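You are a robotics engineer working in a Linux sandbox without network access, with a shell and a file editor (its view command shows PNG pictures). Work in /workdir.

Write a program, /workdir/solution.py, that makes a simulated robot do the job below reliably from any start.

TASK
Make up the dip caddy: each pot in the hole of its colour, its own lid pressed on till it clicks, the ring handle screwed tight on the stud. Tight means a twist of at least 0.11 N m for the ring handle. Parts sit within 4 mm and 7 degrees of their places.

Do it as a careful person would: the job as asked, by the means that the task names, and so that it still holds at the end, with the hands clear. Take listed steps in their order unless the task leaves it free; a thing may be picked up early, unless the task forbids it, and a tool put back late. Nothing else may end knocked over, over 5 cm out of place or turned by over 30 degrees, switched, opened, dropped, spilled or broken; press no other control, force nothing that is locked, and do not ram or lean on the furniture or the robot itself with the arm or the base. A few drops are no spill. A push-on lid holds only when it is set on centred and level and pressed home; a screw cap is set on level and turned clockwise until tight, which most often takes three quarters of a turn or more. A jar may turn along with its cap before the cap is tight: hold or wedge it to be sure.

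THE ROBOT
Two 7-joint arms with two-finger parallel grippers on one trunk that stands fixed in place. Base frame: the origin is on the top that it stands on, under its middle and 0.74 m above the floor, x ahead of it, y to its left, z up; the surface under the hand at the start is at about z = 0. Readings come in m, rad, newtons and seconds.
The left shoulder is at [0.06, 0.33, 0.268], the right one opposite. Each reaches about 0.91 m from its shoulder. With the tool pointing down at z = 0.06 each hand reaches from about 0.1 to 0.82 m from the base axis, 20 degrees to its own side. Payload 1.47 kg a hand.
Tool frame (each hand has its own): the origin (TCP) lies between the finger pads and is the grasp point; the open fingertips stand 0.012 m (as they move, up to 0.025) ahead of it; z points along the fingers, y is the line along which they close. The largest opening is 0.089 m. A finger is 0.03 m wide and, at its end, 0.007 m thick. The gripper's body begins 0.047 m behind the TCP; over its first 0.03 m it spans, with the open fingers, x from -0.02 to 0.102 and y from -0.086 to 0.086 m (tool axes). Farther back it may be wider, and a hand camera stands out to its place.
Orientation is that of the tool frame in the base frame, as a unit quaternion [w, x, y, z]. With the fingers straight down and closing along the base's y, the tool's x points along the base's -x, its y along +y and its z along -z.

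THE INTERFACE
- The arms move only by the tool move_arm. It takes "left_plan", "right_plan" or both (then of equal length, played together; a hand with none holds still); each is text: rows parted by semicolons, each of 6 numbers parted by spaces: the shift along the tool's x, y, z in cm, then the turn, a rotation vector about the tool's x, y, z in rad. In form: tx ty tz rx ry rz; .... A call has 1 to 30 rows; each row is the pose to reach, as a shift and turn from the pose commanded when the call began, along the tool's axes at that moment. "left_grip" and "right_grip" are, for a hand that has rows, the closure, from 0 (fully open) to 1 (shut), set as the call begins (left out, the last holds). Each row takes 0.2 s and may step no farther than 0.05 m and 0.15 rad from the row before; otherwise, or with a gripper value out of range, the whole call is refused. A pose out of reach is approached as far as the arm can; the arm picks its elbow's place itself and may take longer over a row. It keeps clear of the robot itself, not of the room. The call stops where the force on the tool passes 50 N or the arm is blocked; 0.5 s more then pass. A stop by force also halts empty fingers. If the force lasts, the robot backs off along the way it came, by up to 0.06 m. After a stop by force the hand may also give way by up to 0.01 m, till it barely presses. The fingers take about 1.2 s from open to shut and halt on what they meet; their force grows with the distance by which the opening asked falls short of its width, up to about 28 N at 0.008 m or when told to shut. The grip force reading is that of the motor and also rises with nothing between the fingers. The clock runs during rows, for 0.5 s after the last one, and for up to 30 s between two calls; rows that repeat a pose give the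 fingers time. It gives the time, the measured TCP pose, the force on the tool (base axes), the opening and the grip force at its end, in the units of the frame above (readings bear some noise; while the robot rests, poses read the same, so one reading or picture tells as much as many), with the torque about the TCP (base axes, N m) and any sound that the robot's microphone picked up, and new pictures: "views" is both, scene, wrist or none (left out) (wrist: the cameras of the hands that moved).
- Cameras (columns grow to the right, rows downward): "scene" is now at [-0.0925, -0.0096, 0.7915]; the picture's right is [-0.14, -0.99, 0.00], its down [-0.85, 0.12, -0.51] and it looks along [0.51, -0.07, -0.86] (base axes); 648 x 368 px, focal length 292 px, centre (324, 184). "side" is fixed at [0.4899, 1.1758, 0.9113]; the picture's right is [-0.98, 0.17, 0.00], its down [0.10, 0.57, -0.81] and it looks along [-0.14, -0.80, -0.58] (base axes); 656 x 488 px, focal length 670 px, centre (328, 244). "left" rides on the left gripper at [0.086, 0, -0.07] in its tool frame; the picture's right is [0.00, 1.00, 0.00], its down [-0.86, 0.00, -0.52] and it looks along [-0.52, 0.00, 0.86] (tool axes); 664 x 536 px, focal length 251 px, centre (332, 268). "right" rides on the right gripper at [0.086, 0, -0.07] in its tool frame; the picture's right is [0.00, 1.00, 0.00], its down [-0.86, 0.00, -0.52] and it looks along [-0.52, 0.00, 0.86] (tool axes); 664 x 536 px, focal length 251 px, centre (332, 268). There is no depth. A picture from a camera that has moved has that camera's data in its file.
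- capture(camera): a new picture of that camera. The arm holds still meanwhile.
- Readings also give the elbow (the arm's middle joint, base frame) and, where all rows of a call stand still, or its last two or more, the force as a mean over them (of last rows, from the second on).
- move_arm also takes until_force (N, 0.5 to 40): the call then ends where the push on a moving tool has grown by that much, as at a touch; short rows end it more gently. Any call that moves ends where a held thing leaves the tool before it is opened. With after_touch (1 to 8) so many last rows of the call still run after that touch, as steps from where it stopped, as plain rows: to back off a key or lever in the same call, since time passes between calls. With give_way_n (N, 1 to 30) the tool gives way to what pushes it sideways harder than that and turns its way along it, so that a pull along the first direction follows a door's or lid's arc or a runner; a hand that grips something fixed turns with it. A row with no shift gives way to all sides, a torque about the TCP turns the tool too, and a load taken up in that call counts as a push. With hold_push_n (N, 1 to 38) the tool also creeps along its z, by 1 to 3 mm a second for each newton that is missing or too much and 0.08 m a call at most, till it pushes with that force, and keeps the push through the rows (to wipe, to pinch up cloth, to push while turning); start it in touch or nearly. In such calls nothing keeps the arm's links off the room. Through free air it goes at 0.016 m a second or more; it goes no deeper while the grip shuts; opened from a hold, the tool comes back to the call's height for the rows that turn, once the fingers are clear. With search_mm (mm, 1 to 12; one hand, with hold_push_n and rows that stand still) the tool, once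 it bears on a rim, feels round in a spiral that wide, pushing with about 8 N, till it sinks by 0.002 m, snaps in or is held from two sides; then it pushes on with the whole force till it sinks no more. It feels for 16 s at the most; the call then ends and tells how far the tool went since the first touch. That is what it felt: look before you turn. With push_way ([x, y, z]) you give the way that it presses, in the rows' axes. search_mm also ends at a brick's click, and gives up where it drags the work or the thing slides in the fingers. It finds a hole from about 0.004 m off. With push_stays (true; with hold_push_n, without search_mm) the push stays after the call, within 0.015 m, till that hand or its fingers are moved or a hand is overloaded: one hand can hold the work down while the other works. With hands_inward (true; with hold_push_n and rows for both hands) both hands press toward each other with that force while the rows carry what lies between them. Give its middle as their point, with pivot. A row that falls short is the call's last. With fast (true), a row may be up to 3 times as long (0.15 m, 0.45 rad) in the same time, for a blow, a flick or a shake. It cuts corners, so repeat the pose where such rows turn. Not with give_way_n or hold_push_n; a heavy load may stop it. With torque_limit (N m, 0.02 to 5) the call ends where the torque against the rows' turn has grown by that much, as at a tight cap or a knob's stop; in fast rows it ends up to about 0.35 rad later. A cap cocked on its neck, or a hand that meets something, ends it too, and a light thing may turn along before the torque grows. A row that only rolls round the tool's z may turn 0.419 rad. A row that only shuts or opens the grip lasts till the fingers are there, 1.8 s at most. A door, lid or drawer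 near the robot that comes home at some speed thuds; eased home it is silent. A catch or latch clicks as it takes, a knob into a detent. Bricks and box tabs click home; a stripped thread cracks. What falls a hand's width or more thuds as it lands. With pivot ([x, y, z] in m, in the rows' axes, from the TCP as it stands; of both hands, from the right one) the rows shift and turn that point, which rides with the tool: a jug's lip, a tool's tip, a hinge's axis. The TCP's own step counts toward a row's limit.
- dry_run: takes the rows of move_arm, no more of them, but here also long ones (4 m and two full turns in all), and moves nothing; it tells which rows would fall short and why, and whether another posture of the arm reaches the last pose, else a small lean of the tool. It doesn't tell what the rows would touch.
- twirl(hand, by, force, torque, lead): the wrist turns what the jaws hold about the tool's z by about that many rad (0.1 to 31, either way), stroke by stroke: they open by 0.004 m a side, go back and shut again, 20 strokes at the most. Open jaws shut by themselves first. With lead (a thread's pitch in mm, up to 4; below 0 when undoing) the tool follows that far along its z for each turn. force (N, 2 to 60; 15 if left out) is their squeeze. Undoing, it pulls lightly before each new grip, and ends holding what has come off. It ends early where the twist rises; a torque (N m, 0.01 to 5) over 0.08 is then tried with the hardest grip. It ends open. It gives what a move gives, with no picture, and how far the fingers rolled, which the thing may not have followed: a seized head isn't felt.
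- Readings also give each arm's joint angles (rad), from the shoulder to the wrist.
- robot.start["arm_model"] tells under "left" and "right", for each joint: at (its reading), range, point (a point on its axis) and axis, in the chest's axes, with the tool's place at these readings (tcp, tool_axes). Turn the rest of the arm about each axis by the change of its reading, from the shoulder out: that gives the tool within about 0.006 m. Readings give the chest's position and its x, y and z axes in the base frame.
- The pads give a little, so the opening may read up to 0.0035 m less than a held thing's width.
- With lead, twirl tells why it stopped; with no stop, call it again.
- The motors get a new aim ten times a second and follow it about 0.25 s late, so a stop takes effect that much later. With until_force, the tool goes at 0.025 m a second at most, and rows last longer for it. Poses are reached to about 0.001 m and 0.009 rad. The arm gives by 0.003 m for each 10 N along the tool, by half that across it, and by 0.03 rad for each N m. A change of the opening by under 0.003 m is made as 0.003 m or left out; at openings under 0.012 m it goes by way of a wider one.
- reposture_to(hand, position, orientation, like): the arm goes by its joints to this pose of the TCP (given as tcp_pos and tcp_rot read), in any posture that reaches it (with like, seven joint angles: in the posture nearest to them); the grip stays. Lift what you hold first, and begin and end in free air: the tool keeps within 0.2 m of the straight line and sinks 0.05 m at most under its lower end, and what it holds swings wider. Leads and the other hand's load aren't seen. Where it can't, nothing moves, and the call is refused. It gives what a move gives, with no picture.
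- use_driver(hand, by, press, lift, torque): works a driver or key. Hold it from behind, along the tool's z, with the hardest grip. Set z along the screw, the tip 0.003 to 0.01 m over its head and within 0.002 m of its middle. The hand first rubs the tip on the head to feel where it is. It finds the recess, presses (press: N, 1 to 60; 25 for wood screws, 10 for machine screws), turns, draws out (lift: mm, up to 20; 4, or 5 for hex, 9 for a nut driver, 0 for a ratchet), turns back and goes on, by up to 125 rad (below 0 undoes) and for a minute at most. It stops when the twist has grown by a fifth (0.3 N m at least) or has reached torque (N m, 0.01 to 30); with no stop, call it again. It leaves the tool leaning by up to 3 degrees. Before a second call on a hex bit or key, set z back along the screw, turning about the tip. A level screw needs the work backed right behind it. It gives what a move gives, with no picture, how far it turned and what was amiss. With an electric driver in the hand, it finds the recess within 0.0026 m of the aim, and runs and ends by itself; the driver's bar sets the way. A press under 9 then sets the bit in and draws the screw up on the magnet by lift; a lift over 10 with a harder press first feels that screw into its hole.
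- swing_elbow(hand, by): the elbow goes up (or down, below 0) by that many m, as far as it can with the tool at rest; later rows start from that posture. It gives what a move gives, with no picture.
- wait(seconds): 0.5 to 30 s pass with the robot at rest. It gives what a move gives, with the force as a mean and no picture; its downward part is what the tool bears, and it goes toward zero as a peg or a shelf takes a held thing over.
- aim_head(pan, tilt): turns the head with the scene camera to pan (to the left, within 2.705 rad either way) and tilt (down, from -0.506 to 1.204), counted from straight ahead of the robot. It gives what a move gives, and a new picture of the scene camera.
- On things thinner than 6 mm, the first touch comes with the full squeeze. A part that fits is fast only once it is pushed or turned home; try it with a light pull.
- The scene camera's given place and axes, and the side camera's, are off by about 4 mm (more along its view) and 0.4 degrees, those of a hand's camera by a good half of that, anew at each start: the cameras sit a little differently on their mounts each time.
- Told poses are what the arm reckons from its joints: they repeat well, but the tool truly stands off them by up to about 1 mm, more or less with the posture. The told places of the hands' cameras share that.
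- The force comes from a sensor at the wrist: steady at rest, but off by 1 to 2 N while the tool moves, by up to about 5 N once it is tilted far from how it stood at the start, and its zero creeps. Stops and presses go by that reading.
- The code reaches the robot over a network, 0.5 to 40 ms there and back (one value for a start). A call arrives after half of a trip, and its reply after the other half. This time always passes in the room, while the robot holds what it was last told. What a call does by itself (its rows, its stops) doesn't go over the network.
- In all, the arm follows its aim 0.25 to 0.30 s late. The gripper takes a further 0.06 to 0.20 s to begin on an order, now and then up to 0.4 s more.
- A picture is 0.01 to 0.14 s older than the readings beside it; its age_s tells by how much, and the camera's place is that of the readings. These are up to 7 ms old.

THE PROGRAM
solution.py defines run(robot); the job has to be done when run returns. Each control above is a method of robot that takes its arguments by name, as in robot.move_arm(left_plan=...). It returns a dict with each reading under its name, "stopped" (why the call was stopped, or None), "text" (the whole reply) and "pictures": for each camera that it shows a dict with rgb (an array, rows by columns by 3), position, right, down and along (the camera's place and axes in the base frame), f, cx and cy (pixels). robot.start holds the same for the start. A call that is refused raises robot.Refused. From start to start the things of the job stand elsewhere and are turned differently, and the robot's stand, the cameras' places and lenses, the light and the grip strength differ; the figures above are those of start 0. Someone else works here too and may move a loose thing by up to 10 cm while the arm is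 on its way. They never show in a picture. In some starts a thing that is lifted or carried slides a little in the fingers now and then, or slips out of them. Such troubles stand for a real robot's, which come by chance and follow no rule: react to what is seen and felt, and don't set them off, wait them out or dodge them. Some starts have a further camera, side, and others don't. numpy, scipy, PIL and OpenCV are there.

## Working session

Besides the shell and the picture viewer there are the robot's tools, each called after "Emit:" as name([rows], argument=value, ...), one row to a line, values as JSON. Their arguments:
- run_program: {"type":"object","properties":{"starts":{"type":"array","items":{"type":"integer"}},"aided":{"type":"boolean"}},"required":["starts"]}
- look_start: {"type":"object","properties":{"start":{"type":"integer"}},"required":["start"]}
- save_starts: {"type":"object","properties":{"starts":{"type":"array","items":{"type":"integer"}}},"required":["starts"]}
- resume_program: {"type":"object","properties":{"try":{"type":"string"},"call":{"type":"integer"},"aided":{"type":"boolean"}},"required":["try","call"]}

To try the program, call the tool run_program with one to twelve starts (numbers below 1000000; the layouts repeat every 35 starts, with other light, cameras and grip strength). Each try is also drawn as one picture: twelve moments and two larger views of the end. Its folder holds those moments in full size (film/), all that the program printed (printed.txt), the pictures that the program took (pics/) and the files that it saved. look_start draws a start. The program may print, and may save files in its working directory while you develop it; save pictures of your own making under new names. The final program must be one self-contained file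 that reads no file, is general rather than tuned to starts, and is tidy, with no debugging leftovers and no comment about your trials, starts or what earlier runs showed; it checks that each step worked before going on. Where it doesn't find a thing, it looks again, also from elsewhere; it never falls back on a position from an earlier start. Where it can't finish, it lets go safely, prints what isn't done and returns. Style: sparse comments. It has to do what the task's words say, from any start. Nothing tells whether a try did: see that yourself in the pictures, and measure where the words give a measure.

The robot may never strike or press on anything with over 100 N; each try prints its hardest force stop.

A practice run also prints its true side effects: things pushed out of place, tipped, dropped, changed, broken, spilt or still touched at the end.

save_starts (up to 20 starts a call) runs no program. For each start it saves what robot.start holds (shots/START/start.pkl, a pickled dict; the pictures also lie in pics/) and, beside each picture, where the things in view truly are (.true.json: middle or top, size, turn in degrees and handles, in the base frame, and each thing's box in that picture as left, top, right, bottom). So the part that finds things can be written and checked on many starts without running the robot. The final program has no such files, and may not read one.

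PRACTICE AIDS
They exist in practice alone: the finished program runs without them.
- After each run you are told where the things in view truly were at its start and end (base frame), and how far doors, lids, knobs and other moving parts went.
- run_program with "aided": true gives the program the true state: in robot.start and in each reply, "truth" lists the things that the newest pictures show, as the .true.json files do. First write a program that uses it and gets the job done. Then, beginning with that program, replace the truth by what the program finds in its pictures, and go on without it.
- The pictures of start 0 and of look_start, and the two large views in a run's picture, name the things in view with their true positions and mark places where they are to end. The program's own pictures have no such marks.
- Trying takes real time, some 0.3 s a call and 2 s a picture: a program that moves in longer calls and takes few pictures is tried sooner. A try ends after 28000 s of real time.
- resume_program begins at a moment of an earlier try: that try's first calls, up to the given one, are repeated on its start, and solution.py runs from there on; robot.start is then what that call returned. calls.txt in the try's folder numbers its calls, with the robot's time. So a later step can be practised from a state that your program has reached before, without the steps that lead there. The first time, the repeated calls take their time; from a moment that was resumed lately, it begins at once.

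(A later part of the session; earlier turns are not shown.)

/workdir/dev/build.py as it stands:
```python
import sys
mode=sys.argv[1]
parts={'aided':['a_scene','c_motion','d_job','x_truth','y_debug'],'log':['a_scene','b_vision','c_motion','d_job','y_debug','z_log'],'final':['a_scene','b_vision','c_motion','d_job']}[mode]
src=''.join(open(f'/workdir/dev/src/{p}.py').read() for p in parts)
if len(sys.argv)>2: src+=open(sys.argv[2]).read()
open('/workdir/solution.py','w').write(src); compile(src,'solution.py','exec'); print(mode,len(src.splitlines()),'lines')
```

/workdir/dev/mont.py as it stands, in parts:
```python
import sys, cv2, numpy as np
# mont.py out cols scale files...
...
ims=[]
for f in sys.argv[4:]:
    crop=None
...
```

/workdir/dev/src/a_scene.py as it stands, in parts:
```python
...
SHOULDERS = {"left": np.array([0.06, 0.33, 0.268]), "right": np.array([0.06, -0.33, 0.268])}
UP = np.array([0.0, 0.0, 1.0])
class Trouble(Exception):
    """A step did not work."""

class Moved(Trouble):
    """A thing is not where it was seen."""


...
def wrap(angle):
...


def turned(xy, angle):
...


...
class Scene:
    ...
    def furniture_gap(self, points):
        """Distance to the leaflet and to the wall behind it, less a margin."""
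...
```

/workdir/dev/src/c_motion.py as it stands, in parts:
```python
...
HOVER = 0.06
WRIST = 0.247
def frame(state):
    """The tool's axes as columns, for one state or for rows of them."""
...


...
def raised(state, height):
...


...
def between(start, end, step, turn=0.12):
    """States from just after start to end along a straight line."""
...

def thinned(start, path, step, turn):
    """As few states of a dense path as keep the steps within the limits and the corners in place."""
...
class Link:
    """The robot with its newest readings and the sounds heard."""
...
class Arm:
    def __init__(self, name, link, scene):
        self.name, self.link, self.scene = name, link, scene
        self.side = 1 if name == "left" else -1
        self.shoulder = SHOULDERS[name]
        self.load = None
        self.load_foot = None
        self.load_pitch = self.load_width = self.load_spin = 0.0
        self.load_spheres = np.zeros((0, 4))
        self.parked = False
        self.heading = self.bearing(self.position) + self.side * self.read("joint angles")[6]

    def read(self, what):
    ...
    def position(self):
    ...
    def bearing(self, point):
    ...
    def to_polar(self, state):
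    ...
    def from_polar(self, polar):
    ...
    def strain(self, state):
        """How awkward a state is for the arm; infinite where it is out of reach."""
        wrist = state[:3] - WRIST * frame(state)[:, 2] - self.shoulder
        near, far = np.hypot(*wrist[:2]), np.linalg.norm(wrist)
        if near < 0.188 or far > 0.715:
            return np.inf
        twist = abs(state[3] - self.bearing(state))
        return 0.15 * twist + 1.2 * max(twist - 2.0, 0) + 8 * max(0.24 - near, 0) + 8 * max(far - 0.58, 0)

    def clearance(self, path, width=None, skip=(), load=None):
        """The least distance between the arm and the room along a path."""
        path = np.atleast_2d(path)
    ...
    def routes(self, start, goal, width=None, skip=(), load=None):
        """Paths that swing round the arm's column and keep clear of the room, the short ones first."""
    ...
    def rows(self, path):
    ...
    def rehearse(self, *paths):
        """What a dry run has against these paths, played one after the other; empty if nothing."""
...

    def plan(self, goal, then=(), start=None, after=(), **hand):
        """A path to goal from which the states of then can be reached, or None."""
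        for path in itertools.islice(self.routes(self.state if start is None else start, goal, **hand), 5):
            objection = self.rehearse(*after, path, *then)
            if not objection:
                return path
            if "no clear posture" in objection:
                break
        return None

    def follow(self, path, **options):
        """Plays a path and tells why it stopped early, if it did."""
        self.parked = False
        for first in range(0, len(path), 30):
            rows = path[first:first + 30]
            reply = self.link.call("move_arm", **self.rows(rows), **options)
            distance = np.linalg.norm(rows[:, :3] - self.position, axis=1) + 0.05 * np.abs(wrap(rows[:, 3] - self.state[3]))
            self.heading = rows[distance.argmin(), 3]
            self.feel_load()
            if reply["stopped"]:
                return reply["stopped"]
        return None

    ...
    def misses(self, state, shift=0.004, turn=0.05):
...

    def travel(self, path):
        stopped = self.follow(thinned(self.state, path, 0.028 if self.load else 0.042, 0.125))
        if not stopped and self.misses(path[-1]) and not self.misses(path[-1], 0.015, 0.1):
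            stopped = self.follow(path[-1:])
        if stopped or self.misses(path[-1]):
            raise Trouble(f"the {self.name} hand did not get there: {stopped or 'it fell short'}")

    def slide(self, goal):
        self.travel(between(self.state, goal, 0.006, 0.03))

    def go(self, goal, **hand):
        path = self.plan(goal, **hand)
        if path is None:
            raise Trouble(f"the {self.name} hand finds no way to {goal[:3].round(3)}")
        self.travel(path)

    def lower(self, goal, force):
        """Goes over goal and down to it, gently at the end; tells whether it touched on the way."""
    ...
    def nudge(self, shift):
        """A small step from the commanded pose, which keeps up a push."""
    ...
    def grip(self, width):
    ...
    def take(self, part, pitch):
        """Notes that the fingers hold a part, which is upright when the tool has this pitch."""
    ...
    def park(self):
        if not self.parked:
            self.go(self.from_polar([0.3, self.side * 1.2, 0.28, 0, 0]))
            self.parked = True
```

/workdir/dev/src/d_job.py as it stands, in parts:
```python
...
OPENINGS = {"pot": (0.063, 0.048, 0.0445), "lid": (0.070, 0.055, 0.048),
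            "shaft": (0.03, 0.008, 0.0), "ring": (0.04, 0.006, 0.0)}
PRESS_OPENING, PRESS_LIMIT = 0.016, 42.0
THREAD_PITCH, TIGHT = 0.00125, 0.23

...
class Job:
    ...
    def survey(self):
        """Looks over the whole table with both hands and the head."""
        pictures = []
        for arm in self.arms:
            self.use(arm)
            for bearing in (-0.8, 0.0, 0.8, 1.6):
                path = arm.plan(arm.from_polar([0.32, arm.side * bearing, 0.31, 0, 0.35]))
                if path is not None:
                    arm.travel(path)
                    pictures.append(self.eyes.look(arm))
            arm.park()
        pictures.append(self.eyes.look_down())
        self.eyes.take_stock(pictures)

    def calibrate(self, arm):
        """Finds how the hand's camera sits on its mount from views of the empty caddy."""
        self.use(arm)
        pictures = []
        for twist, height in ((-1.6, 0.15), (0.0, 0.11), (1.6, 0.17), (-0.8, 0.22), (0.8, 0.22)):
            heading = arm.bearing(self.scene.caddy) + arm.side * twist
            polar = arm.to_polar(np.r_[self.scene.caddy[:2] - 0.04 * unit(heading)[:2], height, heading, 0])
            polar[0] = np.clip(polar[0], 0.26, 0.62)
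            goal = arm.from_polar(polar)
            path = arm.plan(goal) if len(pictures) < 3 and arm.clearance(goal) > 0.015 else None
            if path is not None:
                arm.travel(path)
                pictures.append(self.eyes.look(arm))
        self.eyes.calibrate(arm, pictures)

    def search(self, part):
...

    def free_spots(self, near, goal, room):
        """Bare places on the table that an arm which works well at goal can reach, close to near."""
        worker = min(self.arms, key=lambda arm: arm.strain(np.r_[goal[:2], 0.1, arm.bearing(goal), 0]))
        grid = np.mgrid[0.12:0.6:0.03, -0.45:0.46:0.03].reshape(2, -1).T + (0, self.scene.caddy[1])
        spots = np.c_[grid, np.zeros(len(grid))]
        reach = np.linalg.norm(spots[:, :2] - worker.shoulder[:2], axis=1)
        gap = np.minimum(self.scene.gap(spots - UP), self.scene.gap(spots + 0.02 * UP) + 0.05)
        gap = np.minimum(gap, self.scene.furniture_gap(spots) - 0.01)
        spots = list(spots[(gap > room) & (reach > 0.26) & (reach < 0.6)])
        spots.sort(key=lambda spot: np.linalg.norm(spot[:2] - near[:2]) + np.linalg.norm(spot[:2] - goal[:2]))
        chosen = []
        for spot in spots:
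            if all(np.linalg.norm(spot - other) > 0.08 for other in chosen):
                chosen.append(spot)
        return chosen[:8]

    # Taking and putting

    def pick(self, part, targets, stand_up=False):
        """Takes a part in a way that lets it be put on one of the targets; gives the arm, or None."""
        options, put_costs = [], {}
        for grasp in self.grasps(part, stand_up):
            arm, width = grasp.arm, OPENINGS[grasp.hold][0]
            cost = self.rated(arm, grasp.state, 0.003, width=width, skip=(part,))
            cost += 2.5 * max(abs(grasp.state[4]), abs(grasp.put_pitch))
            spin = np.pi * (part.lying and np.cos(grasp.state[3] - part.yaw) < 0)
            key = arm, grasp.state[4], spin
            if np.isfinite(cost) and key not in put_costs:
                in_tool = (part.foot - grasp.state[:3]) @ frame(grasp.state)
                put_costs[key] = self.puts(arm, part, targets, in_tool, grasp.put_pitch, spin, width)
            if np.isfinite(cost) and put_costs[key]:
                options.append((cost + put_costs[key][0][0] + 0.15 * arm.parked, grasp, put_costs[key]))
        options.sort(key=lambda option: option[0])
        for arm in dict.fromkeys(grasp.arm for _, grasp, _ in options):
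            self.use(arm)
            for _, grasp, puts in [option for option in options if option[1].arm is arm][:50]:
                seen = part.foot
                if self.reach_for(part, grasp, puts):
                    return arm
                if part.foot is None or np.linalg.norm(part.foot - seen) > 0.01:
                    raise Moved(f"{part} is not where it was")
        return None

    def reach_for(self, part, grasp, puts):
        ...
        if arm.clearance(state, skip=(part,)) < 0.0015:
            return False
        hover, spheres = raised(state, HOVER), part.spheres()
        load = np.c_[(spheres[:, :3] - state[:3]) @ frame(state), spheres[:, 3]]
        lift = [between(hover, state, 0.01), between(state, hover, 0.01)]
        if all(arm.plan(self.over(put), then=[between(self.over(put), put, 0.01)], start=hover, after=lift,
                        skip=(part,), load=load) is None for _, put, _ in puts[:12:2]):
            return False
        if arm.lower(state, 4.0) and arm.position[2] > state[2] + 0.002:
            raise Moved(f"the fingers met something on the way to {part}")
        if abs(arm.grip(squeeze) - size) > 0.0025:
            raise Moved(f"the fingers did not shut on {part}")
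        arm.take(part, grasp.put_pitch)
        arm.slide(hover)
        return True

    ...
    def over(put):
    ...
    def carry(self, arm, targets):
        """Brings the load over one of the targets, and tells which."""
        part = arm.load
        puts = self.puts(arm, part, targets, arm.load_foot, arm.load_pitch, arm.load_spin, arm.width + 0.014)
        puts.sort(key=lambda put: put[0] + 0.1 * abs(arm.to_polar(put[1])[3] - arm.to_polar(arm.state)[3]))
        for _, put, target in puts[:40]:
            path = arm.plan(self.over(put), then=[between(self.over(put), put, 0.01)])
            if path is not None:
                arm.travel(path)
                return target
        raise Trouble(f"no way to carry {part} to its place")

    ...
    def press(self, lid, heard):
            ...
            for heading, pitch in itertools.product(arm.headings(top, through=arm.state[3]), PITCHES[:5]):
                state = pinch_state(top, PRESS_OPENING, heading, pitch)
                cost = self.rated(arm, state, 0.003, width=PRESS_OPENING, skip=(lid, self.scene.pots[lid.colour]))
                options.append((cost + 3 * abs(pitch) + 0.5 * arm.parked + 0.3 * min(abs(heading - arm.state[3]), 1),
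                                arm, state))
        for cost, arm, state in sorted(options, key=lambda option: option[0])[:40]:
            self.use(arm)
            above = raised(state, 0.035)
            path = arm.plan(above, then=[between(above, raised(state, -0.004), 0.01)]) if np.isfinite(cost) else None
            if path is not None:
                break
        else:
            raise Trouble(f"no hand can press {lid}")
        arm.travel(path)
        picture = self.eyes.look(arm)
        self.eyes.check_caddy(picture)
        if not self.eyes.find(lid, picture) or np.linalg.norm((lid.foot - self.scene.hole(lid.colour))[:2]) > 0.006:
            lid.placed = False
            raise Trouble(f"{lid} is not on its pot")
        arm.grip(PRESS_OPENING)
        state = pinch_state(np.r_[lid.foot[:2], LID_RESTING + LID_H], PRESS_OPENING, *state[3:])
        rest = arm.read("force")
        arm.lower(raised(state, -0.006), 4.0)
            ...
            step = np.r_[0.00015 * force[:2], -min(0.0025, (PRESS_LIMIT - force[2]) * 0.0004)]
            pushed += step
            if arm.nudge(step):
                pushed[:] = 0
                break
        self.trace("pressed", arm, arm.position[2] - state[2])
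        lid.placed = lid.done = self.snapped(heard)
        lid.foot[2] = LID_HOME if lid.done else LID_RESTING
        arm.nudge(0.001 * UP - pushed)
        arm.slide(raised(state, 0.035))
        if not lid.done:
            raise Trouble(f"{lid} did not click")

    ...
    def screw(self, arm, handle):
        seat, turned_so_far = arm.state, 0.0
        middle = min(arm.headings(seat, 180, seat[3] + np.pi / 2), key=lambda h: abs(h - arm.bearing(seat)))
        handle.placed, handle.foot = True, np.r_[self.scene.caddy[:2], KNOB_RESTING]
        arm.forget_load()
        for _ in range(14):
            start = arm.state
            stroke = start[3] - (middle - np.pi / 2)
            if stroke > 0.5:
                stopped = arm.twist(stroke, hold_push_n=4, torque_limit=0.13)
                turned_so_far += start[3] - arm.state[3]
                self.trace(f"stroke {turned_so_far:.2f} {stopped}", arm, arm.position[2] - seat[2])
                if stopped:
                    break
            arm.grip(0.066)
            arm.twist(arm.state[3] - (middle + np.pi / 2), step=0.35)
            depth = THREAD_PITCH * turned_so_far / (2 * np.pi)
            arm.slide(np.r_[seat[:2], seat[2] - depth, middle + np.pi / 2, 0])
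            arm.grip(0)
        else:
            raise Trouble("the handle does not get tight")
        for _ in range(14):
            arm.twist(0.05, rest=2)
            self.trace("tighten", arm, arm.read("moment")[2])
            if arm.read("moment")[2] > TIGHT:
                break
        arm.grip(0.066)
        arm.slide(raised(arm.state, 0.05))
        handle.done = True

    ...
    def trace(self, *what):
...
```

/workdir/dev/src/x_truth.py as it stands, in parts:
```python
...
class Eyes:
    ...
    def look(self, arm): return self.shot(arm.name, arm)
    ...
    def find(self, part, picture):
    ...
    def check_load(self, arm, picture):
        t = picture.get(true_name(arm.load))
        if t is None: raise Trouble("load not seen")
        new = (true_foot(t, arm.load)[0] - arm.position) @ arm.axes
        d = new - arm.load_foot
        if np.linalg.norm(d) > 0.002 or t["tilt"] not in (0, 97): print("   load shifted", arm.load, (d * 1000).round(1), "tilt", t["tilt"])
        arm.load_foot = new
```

```bash
cd /workdir && sed -n 1,12p runs/013_start38/printed.txt | cut -c1-200; awk '$1>=205 && $1<=215' runs/013_start38/dry.txt | cut -c1-260 | awk 'NR<=3 || NR%8==0' | head -12; echo; grep -n "" runs/013_start38/calls.txt | awk -F'[: ]' '{print}' | grep -v dry_run | sed -n 95,125p | cut -c1-200
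```

```text
92 took the white pot right r 0.52 twist -82 pitch -12 w 0.0472 dry 48 real 90
112 took the red pot right r 0.50 twist 1 pitch 0 w 0.0472 dry 51 real 110
139 took the green pot left r 0.43 twist -6 pitch 0 w 0.0476 dry 55 real 134
160 took the orange pot left r 0.29 twist -7 pitch 0 w 0.0472 dry 58 real 156
179 took the brown pot left r 0.42 twist 5 pitch 0 w 0.0472 dry 61 real 176
198 took the yellow pot left r 0.27 twist 3 pitch 0 w 0.0472 dry 64 real 196
211 s: the left hand did not get there: it fell short
212 s: the left hand did not get there: it fell short
213 s: the left hand did not get there: it fell short
214 s: the left hand did not get there: it fell short
214 s: the left hand finds no way to [0.169 0.61  0.28 ]
214 s: the left hand finds no way to [0.169 0.61  0.28 ]
208 left r 0.53 b -94 z 0.02 tw -41 p 0 ow 2, 3, 4 (row 2: the arm would meet the robot's body; short by 0.022 m and 0.105 rad; another posture of the arm reaches the last pose)
214 left r 0.30 b 69 z 0.28 tw 0 p 0 ow 1, 2 (row 1: the arm would meet the other arm; short by 0.095 m and 0.0 rad; another posture of the arm reaches the last pose)
214 left r 0.30 b 69 z 0.28 tw 0 p 0 ow 1, 2, 3, 4 (row 1: the arm would meet the other arm; short by 0.123 m and 0.0 rad; another posture of the arm reaches the last pose)
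214 left r 0.30 b 69 z 0.28 tw 0 p 0 ow 1, 2, 3, 4 (row 1: the arm would meet the other arm; short by 0.123 m and 0.0 rad; another posture of the arm reaches the last pose)
214 left r 0.30 b 69 z 0.28 tw 0 p 0 ow 1, 2, 3, 4 (row 1: the arm would meet the other arm; short by 0.123 m and 0.0 rad; another posture of the arm reaches the last pose)
214 left r 0.69 b -79 z 0.02 tw 49 p 0 ow 5, 6 (row 5: the arm would meet the robot's body; short by 0.118 m and 0.0 rad; no clear posture reaches the last pose from here; it does with the tool turned by [-0.227, 0.14, 0.0] rad about the base axes)
214 left r 0.69 b -79 z 0.03 tw -56 p 12 ow 1, 2, 3, 8, 9 (row 1: the arm would meet the other arm; short by 0.123 m and 0.0 rad; another posture of the arm reaches the last pose)
214 left r 0.69 b -79 z 0.03 tw -41 p 24 ow 1, 2, 3, 4, 5, 6 (row 1: the arm would meet the other arm; short by 0.123 m and 0.0 rad; no clear posture reaches the last pose from here)

157:157 181.7 s capture
158:158 185.7 s move_arm
159:159 186.9 s move_arm
160:160 187.9 s move_arm
161:161 187.9 s capture
163:163 191.5 s move_arm
164:164 191.5 s capture
166:166 196.1 s move_arm
167:167 197.3 s move_arm
168:168 198.4 s move_arm
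170:170 201.3 s move_arm
171:171 201.3 s capture
172:172 205.1 s move_arm
173:173 206.3 s move_arm
174:174 207.2 s move_arm
175:175 207.2 s capture
176:176 208.5 s move_arm
179:179 210.9 s move_arm
181:181 212.0 s move_arm
183:183 213.2 s move_arm
185:185 214.2 s move_arm
228:228 223.7 s move_arm
229:229 223.8 s capture
231:231 228.2 s move_arm
232:232 230.1 s move_arm
233:233 231.2 s move_arm
235:235 234.6 s move_arm
236:236 234.6 s capture
237:237 238.8 s move_arm
238:238 240.0 s move_arm
239:239 240.7 s move_arm
```

```bash
cd /workdir && grep -h "LOST\|not where\|did not shut\|met some\|!!" runs/013_*/printed.txt | cut -c1-150 | head -30; grep -H "load shifted" runs/013_*/printed.txt | python3 -c "
import sys,re
for l in sys.stdin:
    v=[float(x) for x in re.search(r'\[(.*)\]',l).group(1).split()]; t=int(l.split()[-1])
    if max(map(abs,v))>2.9 or t not in (0,1,2,96): print(l.strip())
"; cut -c1-250 runs/013_start19/dry.txt | awk 'NR%60==1' | head -16
```

```text
   !! 290.8 move_arm None stopped in row 7 (right hand): the held thing left the tool; the commanded pose is now the measured one
   LOST the green lid [ 0.302 -0.273  0.105] 0.048
   !! 390.8 move_arm None stopped in row 1 (left hand): the held thing left the tool; the commanded pose is now the measured one
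249 s: the red lid is not where it was
250 s: the red lid is not where it was
210 s: the fingers met something on the way to the white lid
212 s: the white lid is not where it was
283 s: the fingers did not shut on the green lid
286 s: the green lid is not where it was
77 s: the white pot is not where it was
91 s: the fingers did not shut on the white pot
94 s: the white pot is not where it was
163 s: the brown pot is not where it was
62 left r 0.51 b -81 z 0.17 tw 96 p 0 ow 2, 3 (row 2: the arm would meet the other arm; short by 0.007 m and 0.122 rad; no clear posture reaches the last pose from here; it does with the tool turned by [-0.227, 0.122, 0.0] rad about the base axes)
153 left r 0.54 b -86 z 0.05 tw 106 p -12 ow 4, 5 (row 4: the arm would meet the other arm; short by 0.041 m and 0.07 rad; no clear posture reaches the last pose from here; it does with the tool turned by [-0.244, -0.087, 0.052] rad about the base ax
193 left r 0.54 b -86 z 0.05 tw 26 p 24 ow 6, 7 (row 6: the arm would meet the other arm; short by 0.052 m and 0.017 rad; another posture of the arm reaches the last pose)
207 left r 0.53 b -86 z 0.05 tw 66 p 0 ow 4, 5 (row 4: the arm would meet the other arm; short by 0.081 m and 0.175 rad; no clear posture reaches the last pose from here; it does with the tool turned by [-0.244, -0.105, 0.0] rad about the base axes)
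239 left r 0.54 b -86 z 0.05 tw 46 p 24 ow 8, 9, 10 (row 8: the arm would meet the other arm; short by 0.066 m and 0.0 rad; another posture of the arm reaches the last pose)
272 left r 0.54 b -86 z 0.05 tw 26 p 24 ow 4, 5, 6 (row 4: the arm would meet the other arm; short by 0.031 m and 0.157 rad; another posture of the arm reaches the last pose)
300 left r 0.53 b -86 z 0.05 tw -134 p 0 ow 7, 8, 9, 10 (row 7: the arm would meet the other arm; short by 0.013 m and 0.192 rad; no clear posture reaches the last pose from here; it does with the tool turned by [-0.401, 0.332, 0.0] rad about the bas
323 left r 0.54 b -86 z 0.05 tw 146 p -12 ow 4, 5 (row 4: the arm would meet the other arm; short by 0.04 m and 0.157 rad; no clear posture reaches the last pose from here; it does with the tool turned by [-0.122, -0.227, 0.052] rad about the base ax
351 left r 0.54 b -86 z 0.05 tw 6 p 24 ow 3, 4, 5, 6 (row 3: the arm would meet the other arm; short by 0.005 m and 0.0 rad; another posture of the arm reaches the last pose)
381 left r 0.54 b -86 z 0.05 tw 106 p -12 ow 4, 5 (row 4: the arm would meet the other arm; short by 0.042 m and 0.035 rad; no clear posture reaches the last pose from here; it does with the tool turned by [-0.244, -0.087, 0.052] rad about the base a
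416 left r 0.53 b -86 z 0.05 tw 106 p 12 ow 4, 5 (row 4: the arm would meet the other arm; short by 0.092 m and 0.052 rad; no clear posture reaches the last pose from here; it does with the tool turned by [-0.244, -0.087, -0.052] rad about the base a
433 left r 0.55 b -78 z 0.05 tw -22 p 0 ow 3, 4 (row 3: the arm would meet the other arm; short by 0.021 m and 0.035 rad; no clear posture reaches the last pose from here; it does with the tool turned by [-0.209, -0.157, 0.0] rad about the base axes)
466 left r 0.55 b -78 z 0.05 tw -22 p 0 ow 3, 4 (row 3: the arm would meet the other arm; short by 0.02 m and 0.087 rad; no clear posture reaches the last pose from here; it does with the tool turned by [-0.209, -0.157, 0.0] rad about the base axes)
```

```bash
cd /workdir && ls shots/*/pics/*side.png | wc -l && python3 dev/mont.py dev/m.jpg 3 0.55 $(ls shots/{17,24,32,33,28,19,0,1,2,5,6}/pics/*side.png 2>/dev/null | head -3) $(ls runs/013_start{24,28,32}/pics/*scene.png | grep -v 000_) && cut -c1-230 runs/012_start9/dry.txt | awk 'NR%9==1' | head -10
```

```text
23
355 left r 0.56 b -85 z 0.02 tw 115 p 0 ow 8, 9, 10 (row 8: the arm would meet the other arm; short by 0.061 m and 0.017 rad; no clear posture reaches the last pose from here; it does with the tool turned by [-0.454, -0.262, 0.0] 
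355 left r 0.57 b -85 z 0.03 tw 130 p -12 ow 8, 9, 10 (row 8: the arm would meet the other arm; short by 0.018 m and 0.0 rad; no clear posture reaches the last pose from here; it does with the tool turned by [-0.175, -0.175, 0.052
355 left r 0.56 b -85 z 0.03 tw -35 p 36 ow 8, 9, 10 (row 8: the arm would meet the other arm; short by 0.075 m and 0.175 rad; another posture of the arm reaches the last pose)
355 left r 0.56 b -85 z 0.02 tw -170 p 0 ow 10, 11 (row 10: the arm would meet the other arm; short by 0.077 m and 0.279 rad; no clear posture reaches the last pose from here; it does with the tool turned by [-0.14, 0.506, 0.0] ra
355 left r 0.57 b -85 z 0.03 tw 130 p -24 ow 8, 9 (row 8: the arm would meet the other arm; short by 0.053 m and 0.017 rad; another posture of the arm reaches the last pose)
355 left r 0.56 b -85 z 0.03 tw 100 p -24 ow 8, 9, 10 (row 8: the arm would meet the other arm; short by 0.04 m and 0.035 rad; no clear posture reaches the last pose from here)
355 left r 0.57 b -85 z 0.03 tw 115 p -24 ow 8, 9, 10 (row 8: the arm would meet the other arm; short by 0.031 m and 0.017 rad; another posture of the arm reaches the last pose)
355 left r 0.56 b -84 z 0.03 tw -66 p 36 ow 8, 9, 10, 11 (row 8: the arm would meet the other arm; short by 0.038 m and 0.105 rad; another posture of the arm reaches the last pose)
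355 left r 0.56 b -84 z 0.03 tw -36 p 48 ow 8, 9 (row 8: the arm would meet the other arm; short by 0.038 m and 0.087 rad; another posture of the arm reaches the last pose)
433 right r 0.15 b -62 z 0.03 tw 69 p 55 row 1, 2, 3, 4 (row 1: joint 2, 4 at its end (1 is at the shoulder); short by 0.046 m and 0.14 rad; another posture of the arm reaches the last pose)
```

View /workdir/dev/m.jpg

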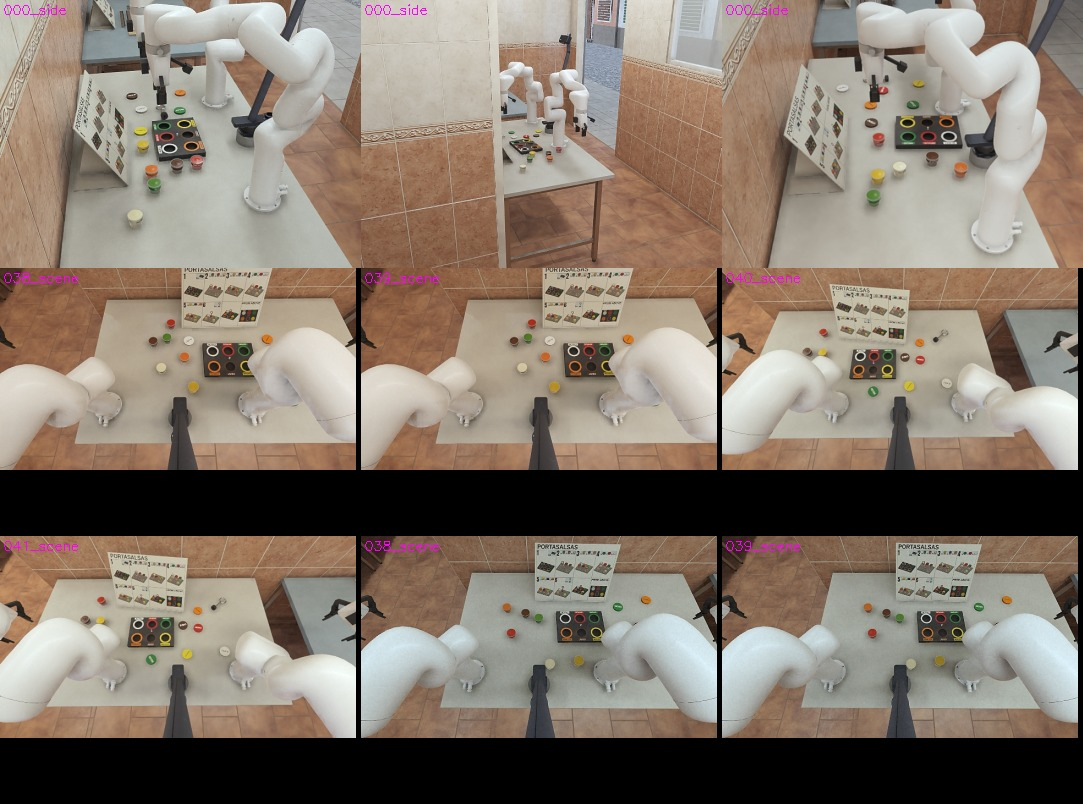

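```bash
cd /workdir && ls runs/012_start17/pics | grep png | head -16 | tr '\n' ' '; python3 dev/mont.py dev/m.jpg 4 0.56 $(ls runs/012_start17/pics/*.png | grep -v "000_\|scene" | head -8 | sed 's/$/@0,0,664,400/')
```

```text
000_left.png 000_right.png 000_scene.png 000_side.png 011_left.png 014_left.png 018_left.png 021_left.png 027_right.png 030_right.png 033_right.png 037_right.png 040_scene.png 041_scene.png 046_right.png 050_right.png 
```

View /workdir/dev/m.jpg

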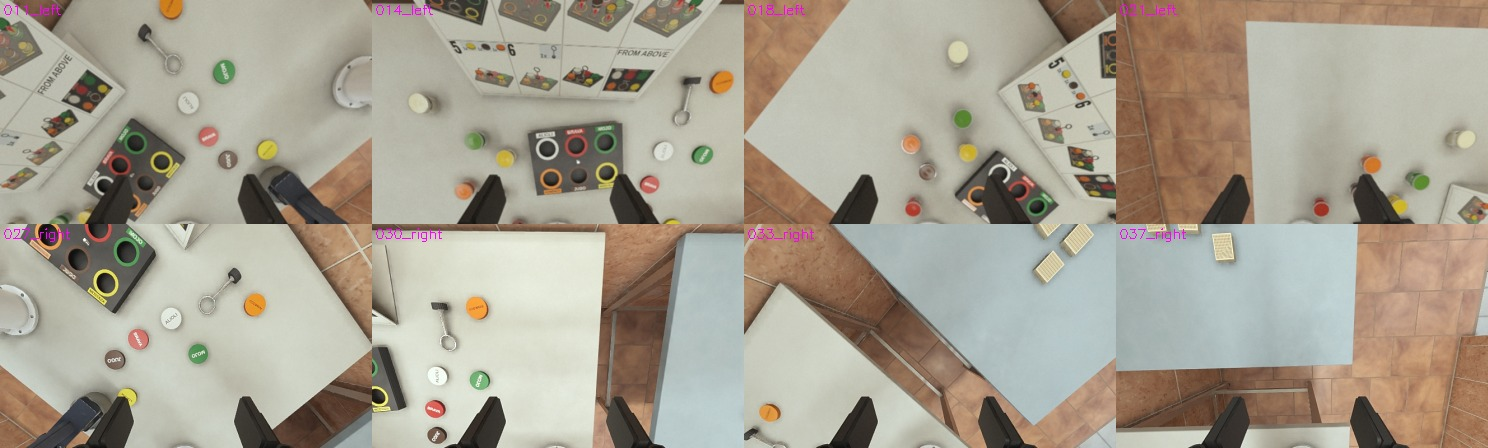

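```bash
cd /workdir && python3 - <<'EOF'
p='dev/src/a_scene.py'; s=open(p).read()
s=s.replace('''class Moved(Trouble):''','''class Blocked(Trouble):
    """An arm did not get where it was sent."""


class Moved(Trouble):''')
open(p,'w').write(s)
p='dev/src/c_motion.py'; s=open(p).read()
s=s.replace('''        self.parked = False
        self.heading = self.bearing''','''        self.parked = False
        self.verdicts = {}
        self.heading = self.bearing''')
s=s.replace('''        wrist = state[:3] - WRIST * frame(state)[:, 2] - self.shoulder
        near, far = np.hypot(*wrist[:2]), np.linalg.norm(wrist)
        if near < 0.188 or far > 0.715:
            return np.inf
        twist = abs(state[3] - self.bearing(state))
        return 0.15 * twist + 1.2 * max(twist - 2.0, 0) + 8 * max(0.24 - near, 0) + 8 * max(far - 0.58, 0)
''','''        wrist = state[:3] - WRIST * frame(state)[:, 2]
        near, far = np.hypot(*(wrist - self.shoulder)[:2]), np.linalg.norm(wrist - self.shoulder)
        other = np.hypot(*(wrist - self.shoulder * (1, -1, 1))[:2])
        if near < 0.188 or far > 0.715 or other < 0.14:
            return np.inf
        twist = abs(state[3] - self.bearing(state))
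        return (0.15 * twist + 1.2 * max(twist - 2.0, 0)
                + 8 * (max(0.24 - near, 0) + max(far - 0.58, 0) + max(0.24 - other, 0)))
''')
s=s.replace('''    def plan(self, goal, then=(), start=None, after=(), **hand):
        """A path to goal from which the states of then can be reached, or None."""
        for path in itertools.islice(self.routes(self.state if start is None else start, goal, **hand), 5):
            objection = self.rehearse(*after, path, *then)
            if not objection:
                return path
            if "no clear posture" in objection:
                break
        return None
''','''    def plan(self, goal, then=(), start=None, after=(), **hand):
        """A path to goal from which the paths of then can be played, or None."""
        end = tuple(np.round(then[-1][-1] if then else goal, 3))
        if end in self.hopeless:
            return None
        for path in itertools.islice(self.routes(self.state if start is None else start, goal, **hand), 4):
            objection = self.rehearse(*after, path, *then)
            if not objection:
                return path
            if "no clear posture" in objection:
                self.hopeless.add(end)
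                break
        return None
''').replace("self.verdicts = {}","self.hopeless = set()")
s=s.replace('''    def travel(self, path):
        stopped = self.follow(thinned(self.state, path, 0.028 if self.load else 0.042, 0.125))
        if not stopped and self.misses(path[-1]) and not self.misses(path[-1], 0.015, 0.1):
            stopped = self.follow(path[-1:])
        if stopped or self.misses(path[-1]):
            raise Trouble(f"the {self.name} hand did not get there: {stopped or 'it fell short'}")
''','''    def travel(self, path, retrace=True):
        """Plays a path to its end, or else goes back the way it came."""
        step, start = 0.028 if self.load else 0.042, self.state
        stopped = self.follow(thinned(start, path, step, 0.125))
        if not stopped and self.misses(path[-1]) and not self.misses(path[-1], 0.015, 0.1):
            stopped = self.follow(path[-1:])
        if stopped or self.misses(path[-1]):
            if retrace:
                back = np.vstack([start, path])[self.nearest(path)::-1]
                self.follow(thinned(self.state, np.vstack([between(self.state, back[0], 0.006, 0.03), back]), step, 0.125))
            raise Blocked(f"the {self.name} hand did not get there: {stopped or 'it fell short'}")
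''')
s=s.replace('''            distance = np.linalg.norm(rows[:, :3] - self.position, axis=1) + 0.05 * np.abs(wrap(rows[:, 3] - self.state[3]))
            self.heading = rows[distance.argmin(), 3]
''','''            self.heading = rows[self.nearest(rows), 3]
''')
s=s.replace('''    def follow(self, path, **options):''','''    def nearest(self, path):
        turn = np.abs(wrap(path[:, 3:] - self.state[3:])).sum(1)
        return np.argmin(np.linalg.norm(path[:, :3] - self.position, axis=1) + 0.05 * turn)

    def follow(self, path, **options):''')
s=s.replace('''        self.travel(between(self.state, goal, 0.006, 0.03))

    def go(self, goal, **hand):
        path = self.plan(goal, **hand)
        if path is None:
            raise Trouble(f"the {self.name} hand finds no way to {goal[:3].round(3)}")
        self.travel(path)
''','''        self.travel(between(self.state, goal, 0.006, 0.03), retrace=False)

    def go(self, goal, then=(), path=None):
        """Travels to goal if there is a way; tells whether it got there."""
        path = self.plan(goal, then) if path is None else path
        try:
            if path is not None:
                self.travel(path)
        except Blocked:
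            return False
        return path is not None
''')
s=s.replace('''        if not self.parked:
            self.go(self.from_polar([0.3, self.side * 1.2, 0.28, 0, 0]))
            self.parked = True''','''        """Swings the arm out to its own side, where it leaves the table to the other arm and the head."""
        if not self.parked:
            self.parked = any(self.go(self.from_polar([reach, self.side * 1.4, 0.27, 0, 0])) for reach in (0.52, 0.42, 0.32))
        if not self.parked:
            raise Trouble(f"the {self.name} arm finds no way out to its side")''')
open(p,'w').write(s)
p='dev/src/d_job.py'; s=open(p).read()
s=s.replace('''                path = arm.plan(arm.from_polar([0.32, arm.side * bearing, 0.31, 0, 0.35]))
                if path is not None:
                    arm.travel(path)
                    pictures.append(self.eyes.look(arm))
''','''                if arm.go(arm.from_polar([0.32, arm.side * bearing, 0.31, 0, 0.35])):
                    pictures.append(self.eyes.look(arm))
''')
s=s.replace('''            path = arm.plan(goal) if len(pictures) < 3 and arm.clearance(goal) > 0.015 else None
            if path is not None:
                arm.travel(path)
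                pictures.append(self.eyes.look(arm))
''','''            if len(pictures) < 3 and arm.clearance(goal) > 0.015 and arm.go(goal):
                pictures.append(self.eyes.look(arm))
''')
a=s.index("    def free_spots"); b=s.index("    # Taking and putting")
s=s[:a]+'''    def free_spots(self, near, goal, room):
        """Bare places on the table, handy for the arm that works best at goal and close to near."""
        worker = min(self.arms, key=lambda arm: arm.strain(np.r_[goal[:2], 0.1, arm.bearing(goal), 0]))
        grid = np.mgrid[0.12:0.6:0.02, -0.5:0.51:0.02].reshape(2, -1).T + (0, self.scene.caddy[1])
        spots = np.c_[grid, np.zeros(len(grid))]
        gap = np.minimum(self.scene.gap(spots - UP), self.scene.furniture_gap(spots) - 0.02)
        reaches = np.array([np.hypot(*(grid - shoulder[:2]).T) for shoulder in (*SHOULDERS.values(), np.zeros(2))])
        reach = np.hypot(*(grid - worker.shoulder[:2]).T)
        cost = (np.hypot(*(grid - near[:2]).T) + np.hypot(*(grid - goal[:2]).T)
                + 10 * (np.maximum(room - gap, 0) + np.maximum(0.27 - reaches.min(0), 0) + np.maximum(reach - 0.52, 0)))
        chosen = []
        for index in np.argsort(cost):
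            if gap[index] > room - 0.025 and 0.22 < reach[index] < 0.64 and len(chosen) < 8 \\
                    and all(np.linalg.norm(spots[index] - other) > 0.08 for other in chosen):
                chosen.append(spots[index])
        return chosen

'''+s[b:]
a=s.index("            for _, grasp, puts in [option"); b=s.index("        if arm.lower(state, 4.0)")
s=s[:a]+'''            for _, grasp, puts in [option for option in options if option[1].arm is arm][:60]:
                if self.approach(part, grasp, puts) and self.grab(part, grasp):
                    return arm
        return None

    def approach(self, part, grasp, puts):
        """Goes over a grasp, provided that the part can be carried from there to one of the puts."""
        arm, opening = grasp.arm, OPENINGS[grasp.hold][0]
        puts = [put for _, put, _ in puts if tuple(np.round(put, 3)) not in arm.hopeless]
        hover, spheres = raised(grasp.state, HOVER), part.spheres()
        down = between(hover, grasp.state, 0.01)
        path = arm.plan(hover, then=[down], width=opening) if puts else None
        if path is None:
            return False
        load = np.c_[(spheres[:, :3] - grasp.state[:3]) @ frame(grasp.state), spheres[:, 3]]
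        if all(arm.plan(self.over(put), then=[between(self.over(put), put, 0.01)], start=hover,
                        after=[path, down, hover[None]], width=opening, skip=(part,), load=load) is None
               for put in puts[:10:2]):
            return False
        if abs(arm.width - opening) > 0.003:
            arm.grip(opening)
        return arm.go(hover, path=path)

    def grab(self, part, grasp):
        arm, (_, size, squeeze) = grasp.arm, OPENINGS[grasp.hold]
        before, yaw = part.foot, part.yaw
        if not self.eyes.find(part, self.eyes.look(arm)) or np.linalg.norm(part.foot - before) > 0.01 \\
                or abs(wrap(part.yaw - yaw)) > 0.2:
            raise Moved(f"{part} is not where it was")
        spin = wrap(part.yaw - yaw)
        state = np.r_[part.foot[:2] + turned(grasp.state[:2] - before[:2], spin),
                      grasp.state[2] + part.foot[2] - before[2], grasp.state[3] + spin, grasp.state[4]]
        if arm.clearance(state, skip=(part,)) < 0.0015:
            raise Moved(f"there is no room for the fingers round {part}")
'''+s[b:]
s=s.replace('''        arm.take(part, grasp.put_pitch)
        arm.slide(hover)
''','''        arm.take(part, grasp.put_pitch)
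        arm.slide(raised(state, HOVER))
''')
s=s.replace('''            path = arm.plan(self.over(put), then=[between(self.over(put), put, 0.01)])
            if path is not None:
                arm.travel(path)
                return target
''','''            if arm.go(self.over(put), then=[between(self.over(put), put, 0.01)]):
                return target
''')
s=s.replace('''            path = arm.plan(above, then=[between(above, raised(state, -0.004), 0.01)]) if np.isfinite(cost) else None
            if path is not None:
                break
        else:
            raise Trouble(f"no hand can press {lid}")
        arm.travel(path)
''','''            if np.isfinite(cost) and arm.go(above, then=[between(above, raised(state, -0.004), 0.01)]):
                break
        else:
            raise Trouble(f"no hand can press {lid}")
''')
s=s.replace('''        for _ in range(14):
            arm.twist(0.05, rest=2)
            self.trace("tighten", arm, arm.read("moment")[2])
''','''        for _ in range(30):
            arm.twist(0.02, rest=1)
            self.trace("tighten", arm, arm.read("moment")[2])
''')
s=s.replace("THREAD_PITCH, TIGHT = 0.00125, 0.23","THREAD_PITCH, TIGHT = 0.00125, 0.25")
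s=s.replace("        arm.nudge(0.001 * UP - pushed)\n","        arm.nudge(0.001 * UP - pushed)\n")
open(p,'w').write(s)
EOF
cat > dev/src/y_debug.py <<'EOF'


import time as _t
_T0 = _t.time()
def dbg(*a):
    with open("log.txt", "a") as f: print(*a, file=f)
def _trace(self, what, arm, v):
    dbg(f"   {self.link.readings['clock']:.0f} {what} {v:.4f} F {arm.read('force')} M {arm.read('moment')}")
Job.trace = _trace
def _note(self, trouble):
    dbg(f"TROUBLE {self.link.readings['clock']:.0f} s: {trouble}")
Job.note = _note
_grab = Job.grab
def _grab2(self, part, grasp):
    ok = _grab(self, part, grasp)
    p = grasp.arm.to_polar(grasp.state)
    dbg(f"{self.link.readings['clock']:.0f} took {part} {grasp.arm.name} r {p[0]:.2f} twist {np.degrees(p[3]):.0f} pitch {np.degrees(p[4]):.0f} w {grasp.arm.width} dry {Arm.dry} real {_t.time() - _T0:.0f}")
    return ok
Job.grab = _grab2
Arm.dry = 0
_reh = Arm.rehearse
def _rehearse(self, *paths):
    Arm.dry += 1
    o = _reh(self, *paths)
    if o:
        p = self.to_polar(paths[-1][-1])
        open("dry.txt", "a").write(f"{self.link.readings['clock']:.0f} {self.name} r {p[0]:.2f} b {np.degrees(p[1]):.0f} z {p[2]:.2f} tw {np.degrees(p[3]):.0f} p {np.degrees(p[4]):.0f} {o[29:]}\n")
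    return o
Arm.rehearse = _rehearse
_call = Link.call
def _call2(self, control, **a):
    r = _call(self, control, **a)
    if r.get("heard") and r["heard"] != "snap" or (r.get("stopped") and "asked" not in r["stopped"]): dbg("   !!", self.readings["clock"], control, r.get("heard"), r.get("stopped"))
    return r
Link.call = _call2
_travel = Arm.travel
def _travel2(self, path, retrace=True):
    try: _travel(self, path, retrace)
    except Blocked as b:
        p = self.to_polar(path[-1]); dbg(f"   BLOCKED {self.link.readings['clock']:.0f} {b} goal r {p[0]:.2f} b {np.degrees(p[1]):.0f} z {p[2]:.2f} tw {np.degrees(p[3]):.0f} p {np.degrees(p[4]):.0f}"); raise
Arm.travel = _travel2
_feel = Arm.feel_load
def _feel2(self):
    if self.load and self.width < self.load_width - 0.002:
        dbg("   LOST", self.load, self.position.round(3), self.width)
    _feel(self)
Arm.feel_load = _feel2
EOF
sed -i 's/print("   load shifted"/dbg("   load shifted"/; s/np.linalg.norm(d) > 0.002 or t\["tilt"\] not in (0, 97)/np.linalg.norm(d) > 0.003 or t["tilt"] not in (0, 1, 2, 96, 97)/' dev/src/x_truth.py
cat > dev/sum.sh <<'EOF'
#!/bin/bash
# usage: sum.sh 014
for d in $(ls -d /workdir/runs/$1_* | sort -t t -k3 -n); do echo "== $(basename $d): $(tail -1 $d/printed.txt | cut -c1-150) | $(grep took $d/log.txt | tail -1 | grep -o 'dry.*')"; grep "TROUBLE\|BLOCKED\|LOST\|!!\|shifted\|WARN" $d/log.txt | cut -c1-${2:-170} | head -${3:-8}; done
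EOF
chmod +x dev/sum.sh; python3 dev/build.py aided
```

```text
aided 1064 lines
```

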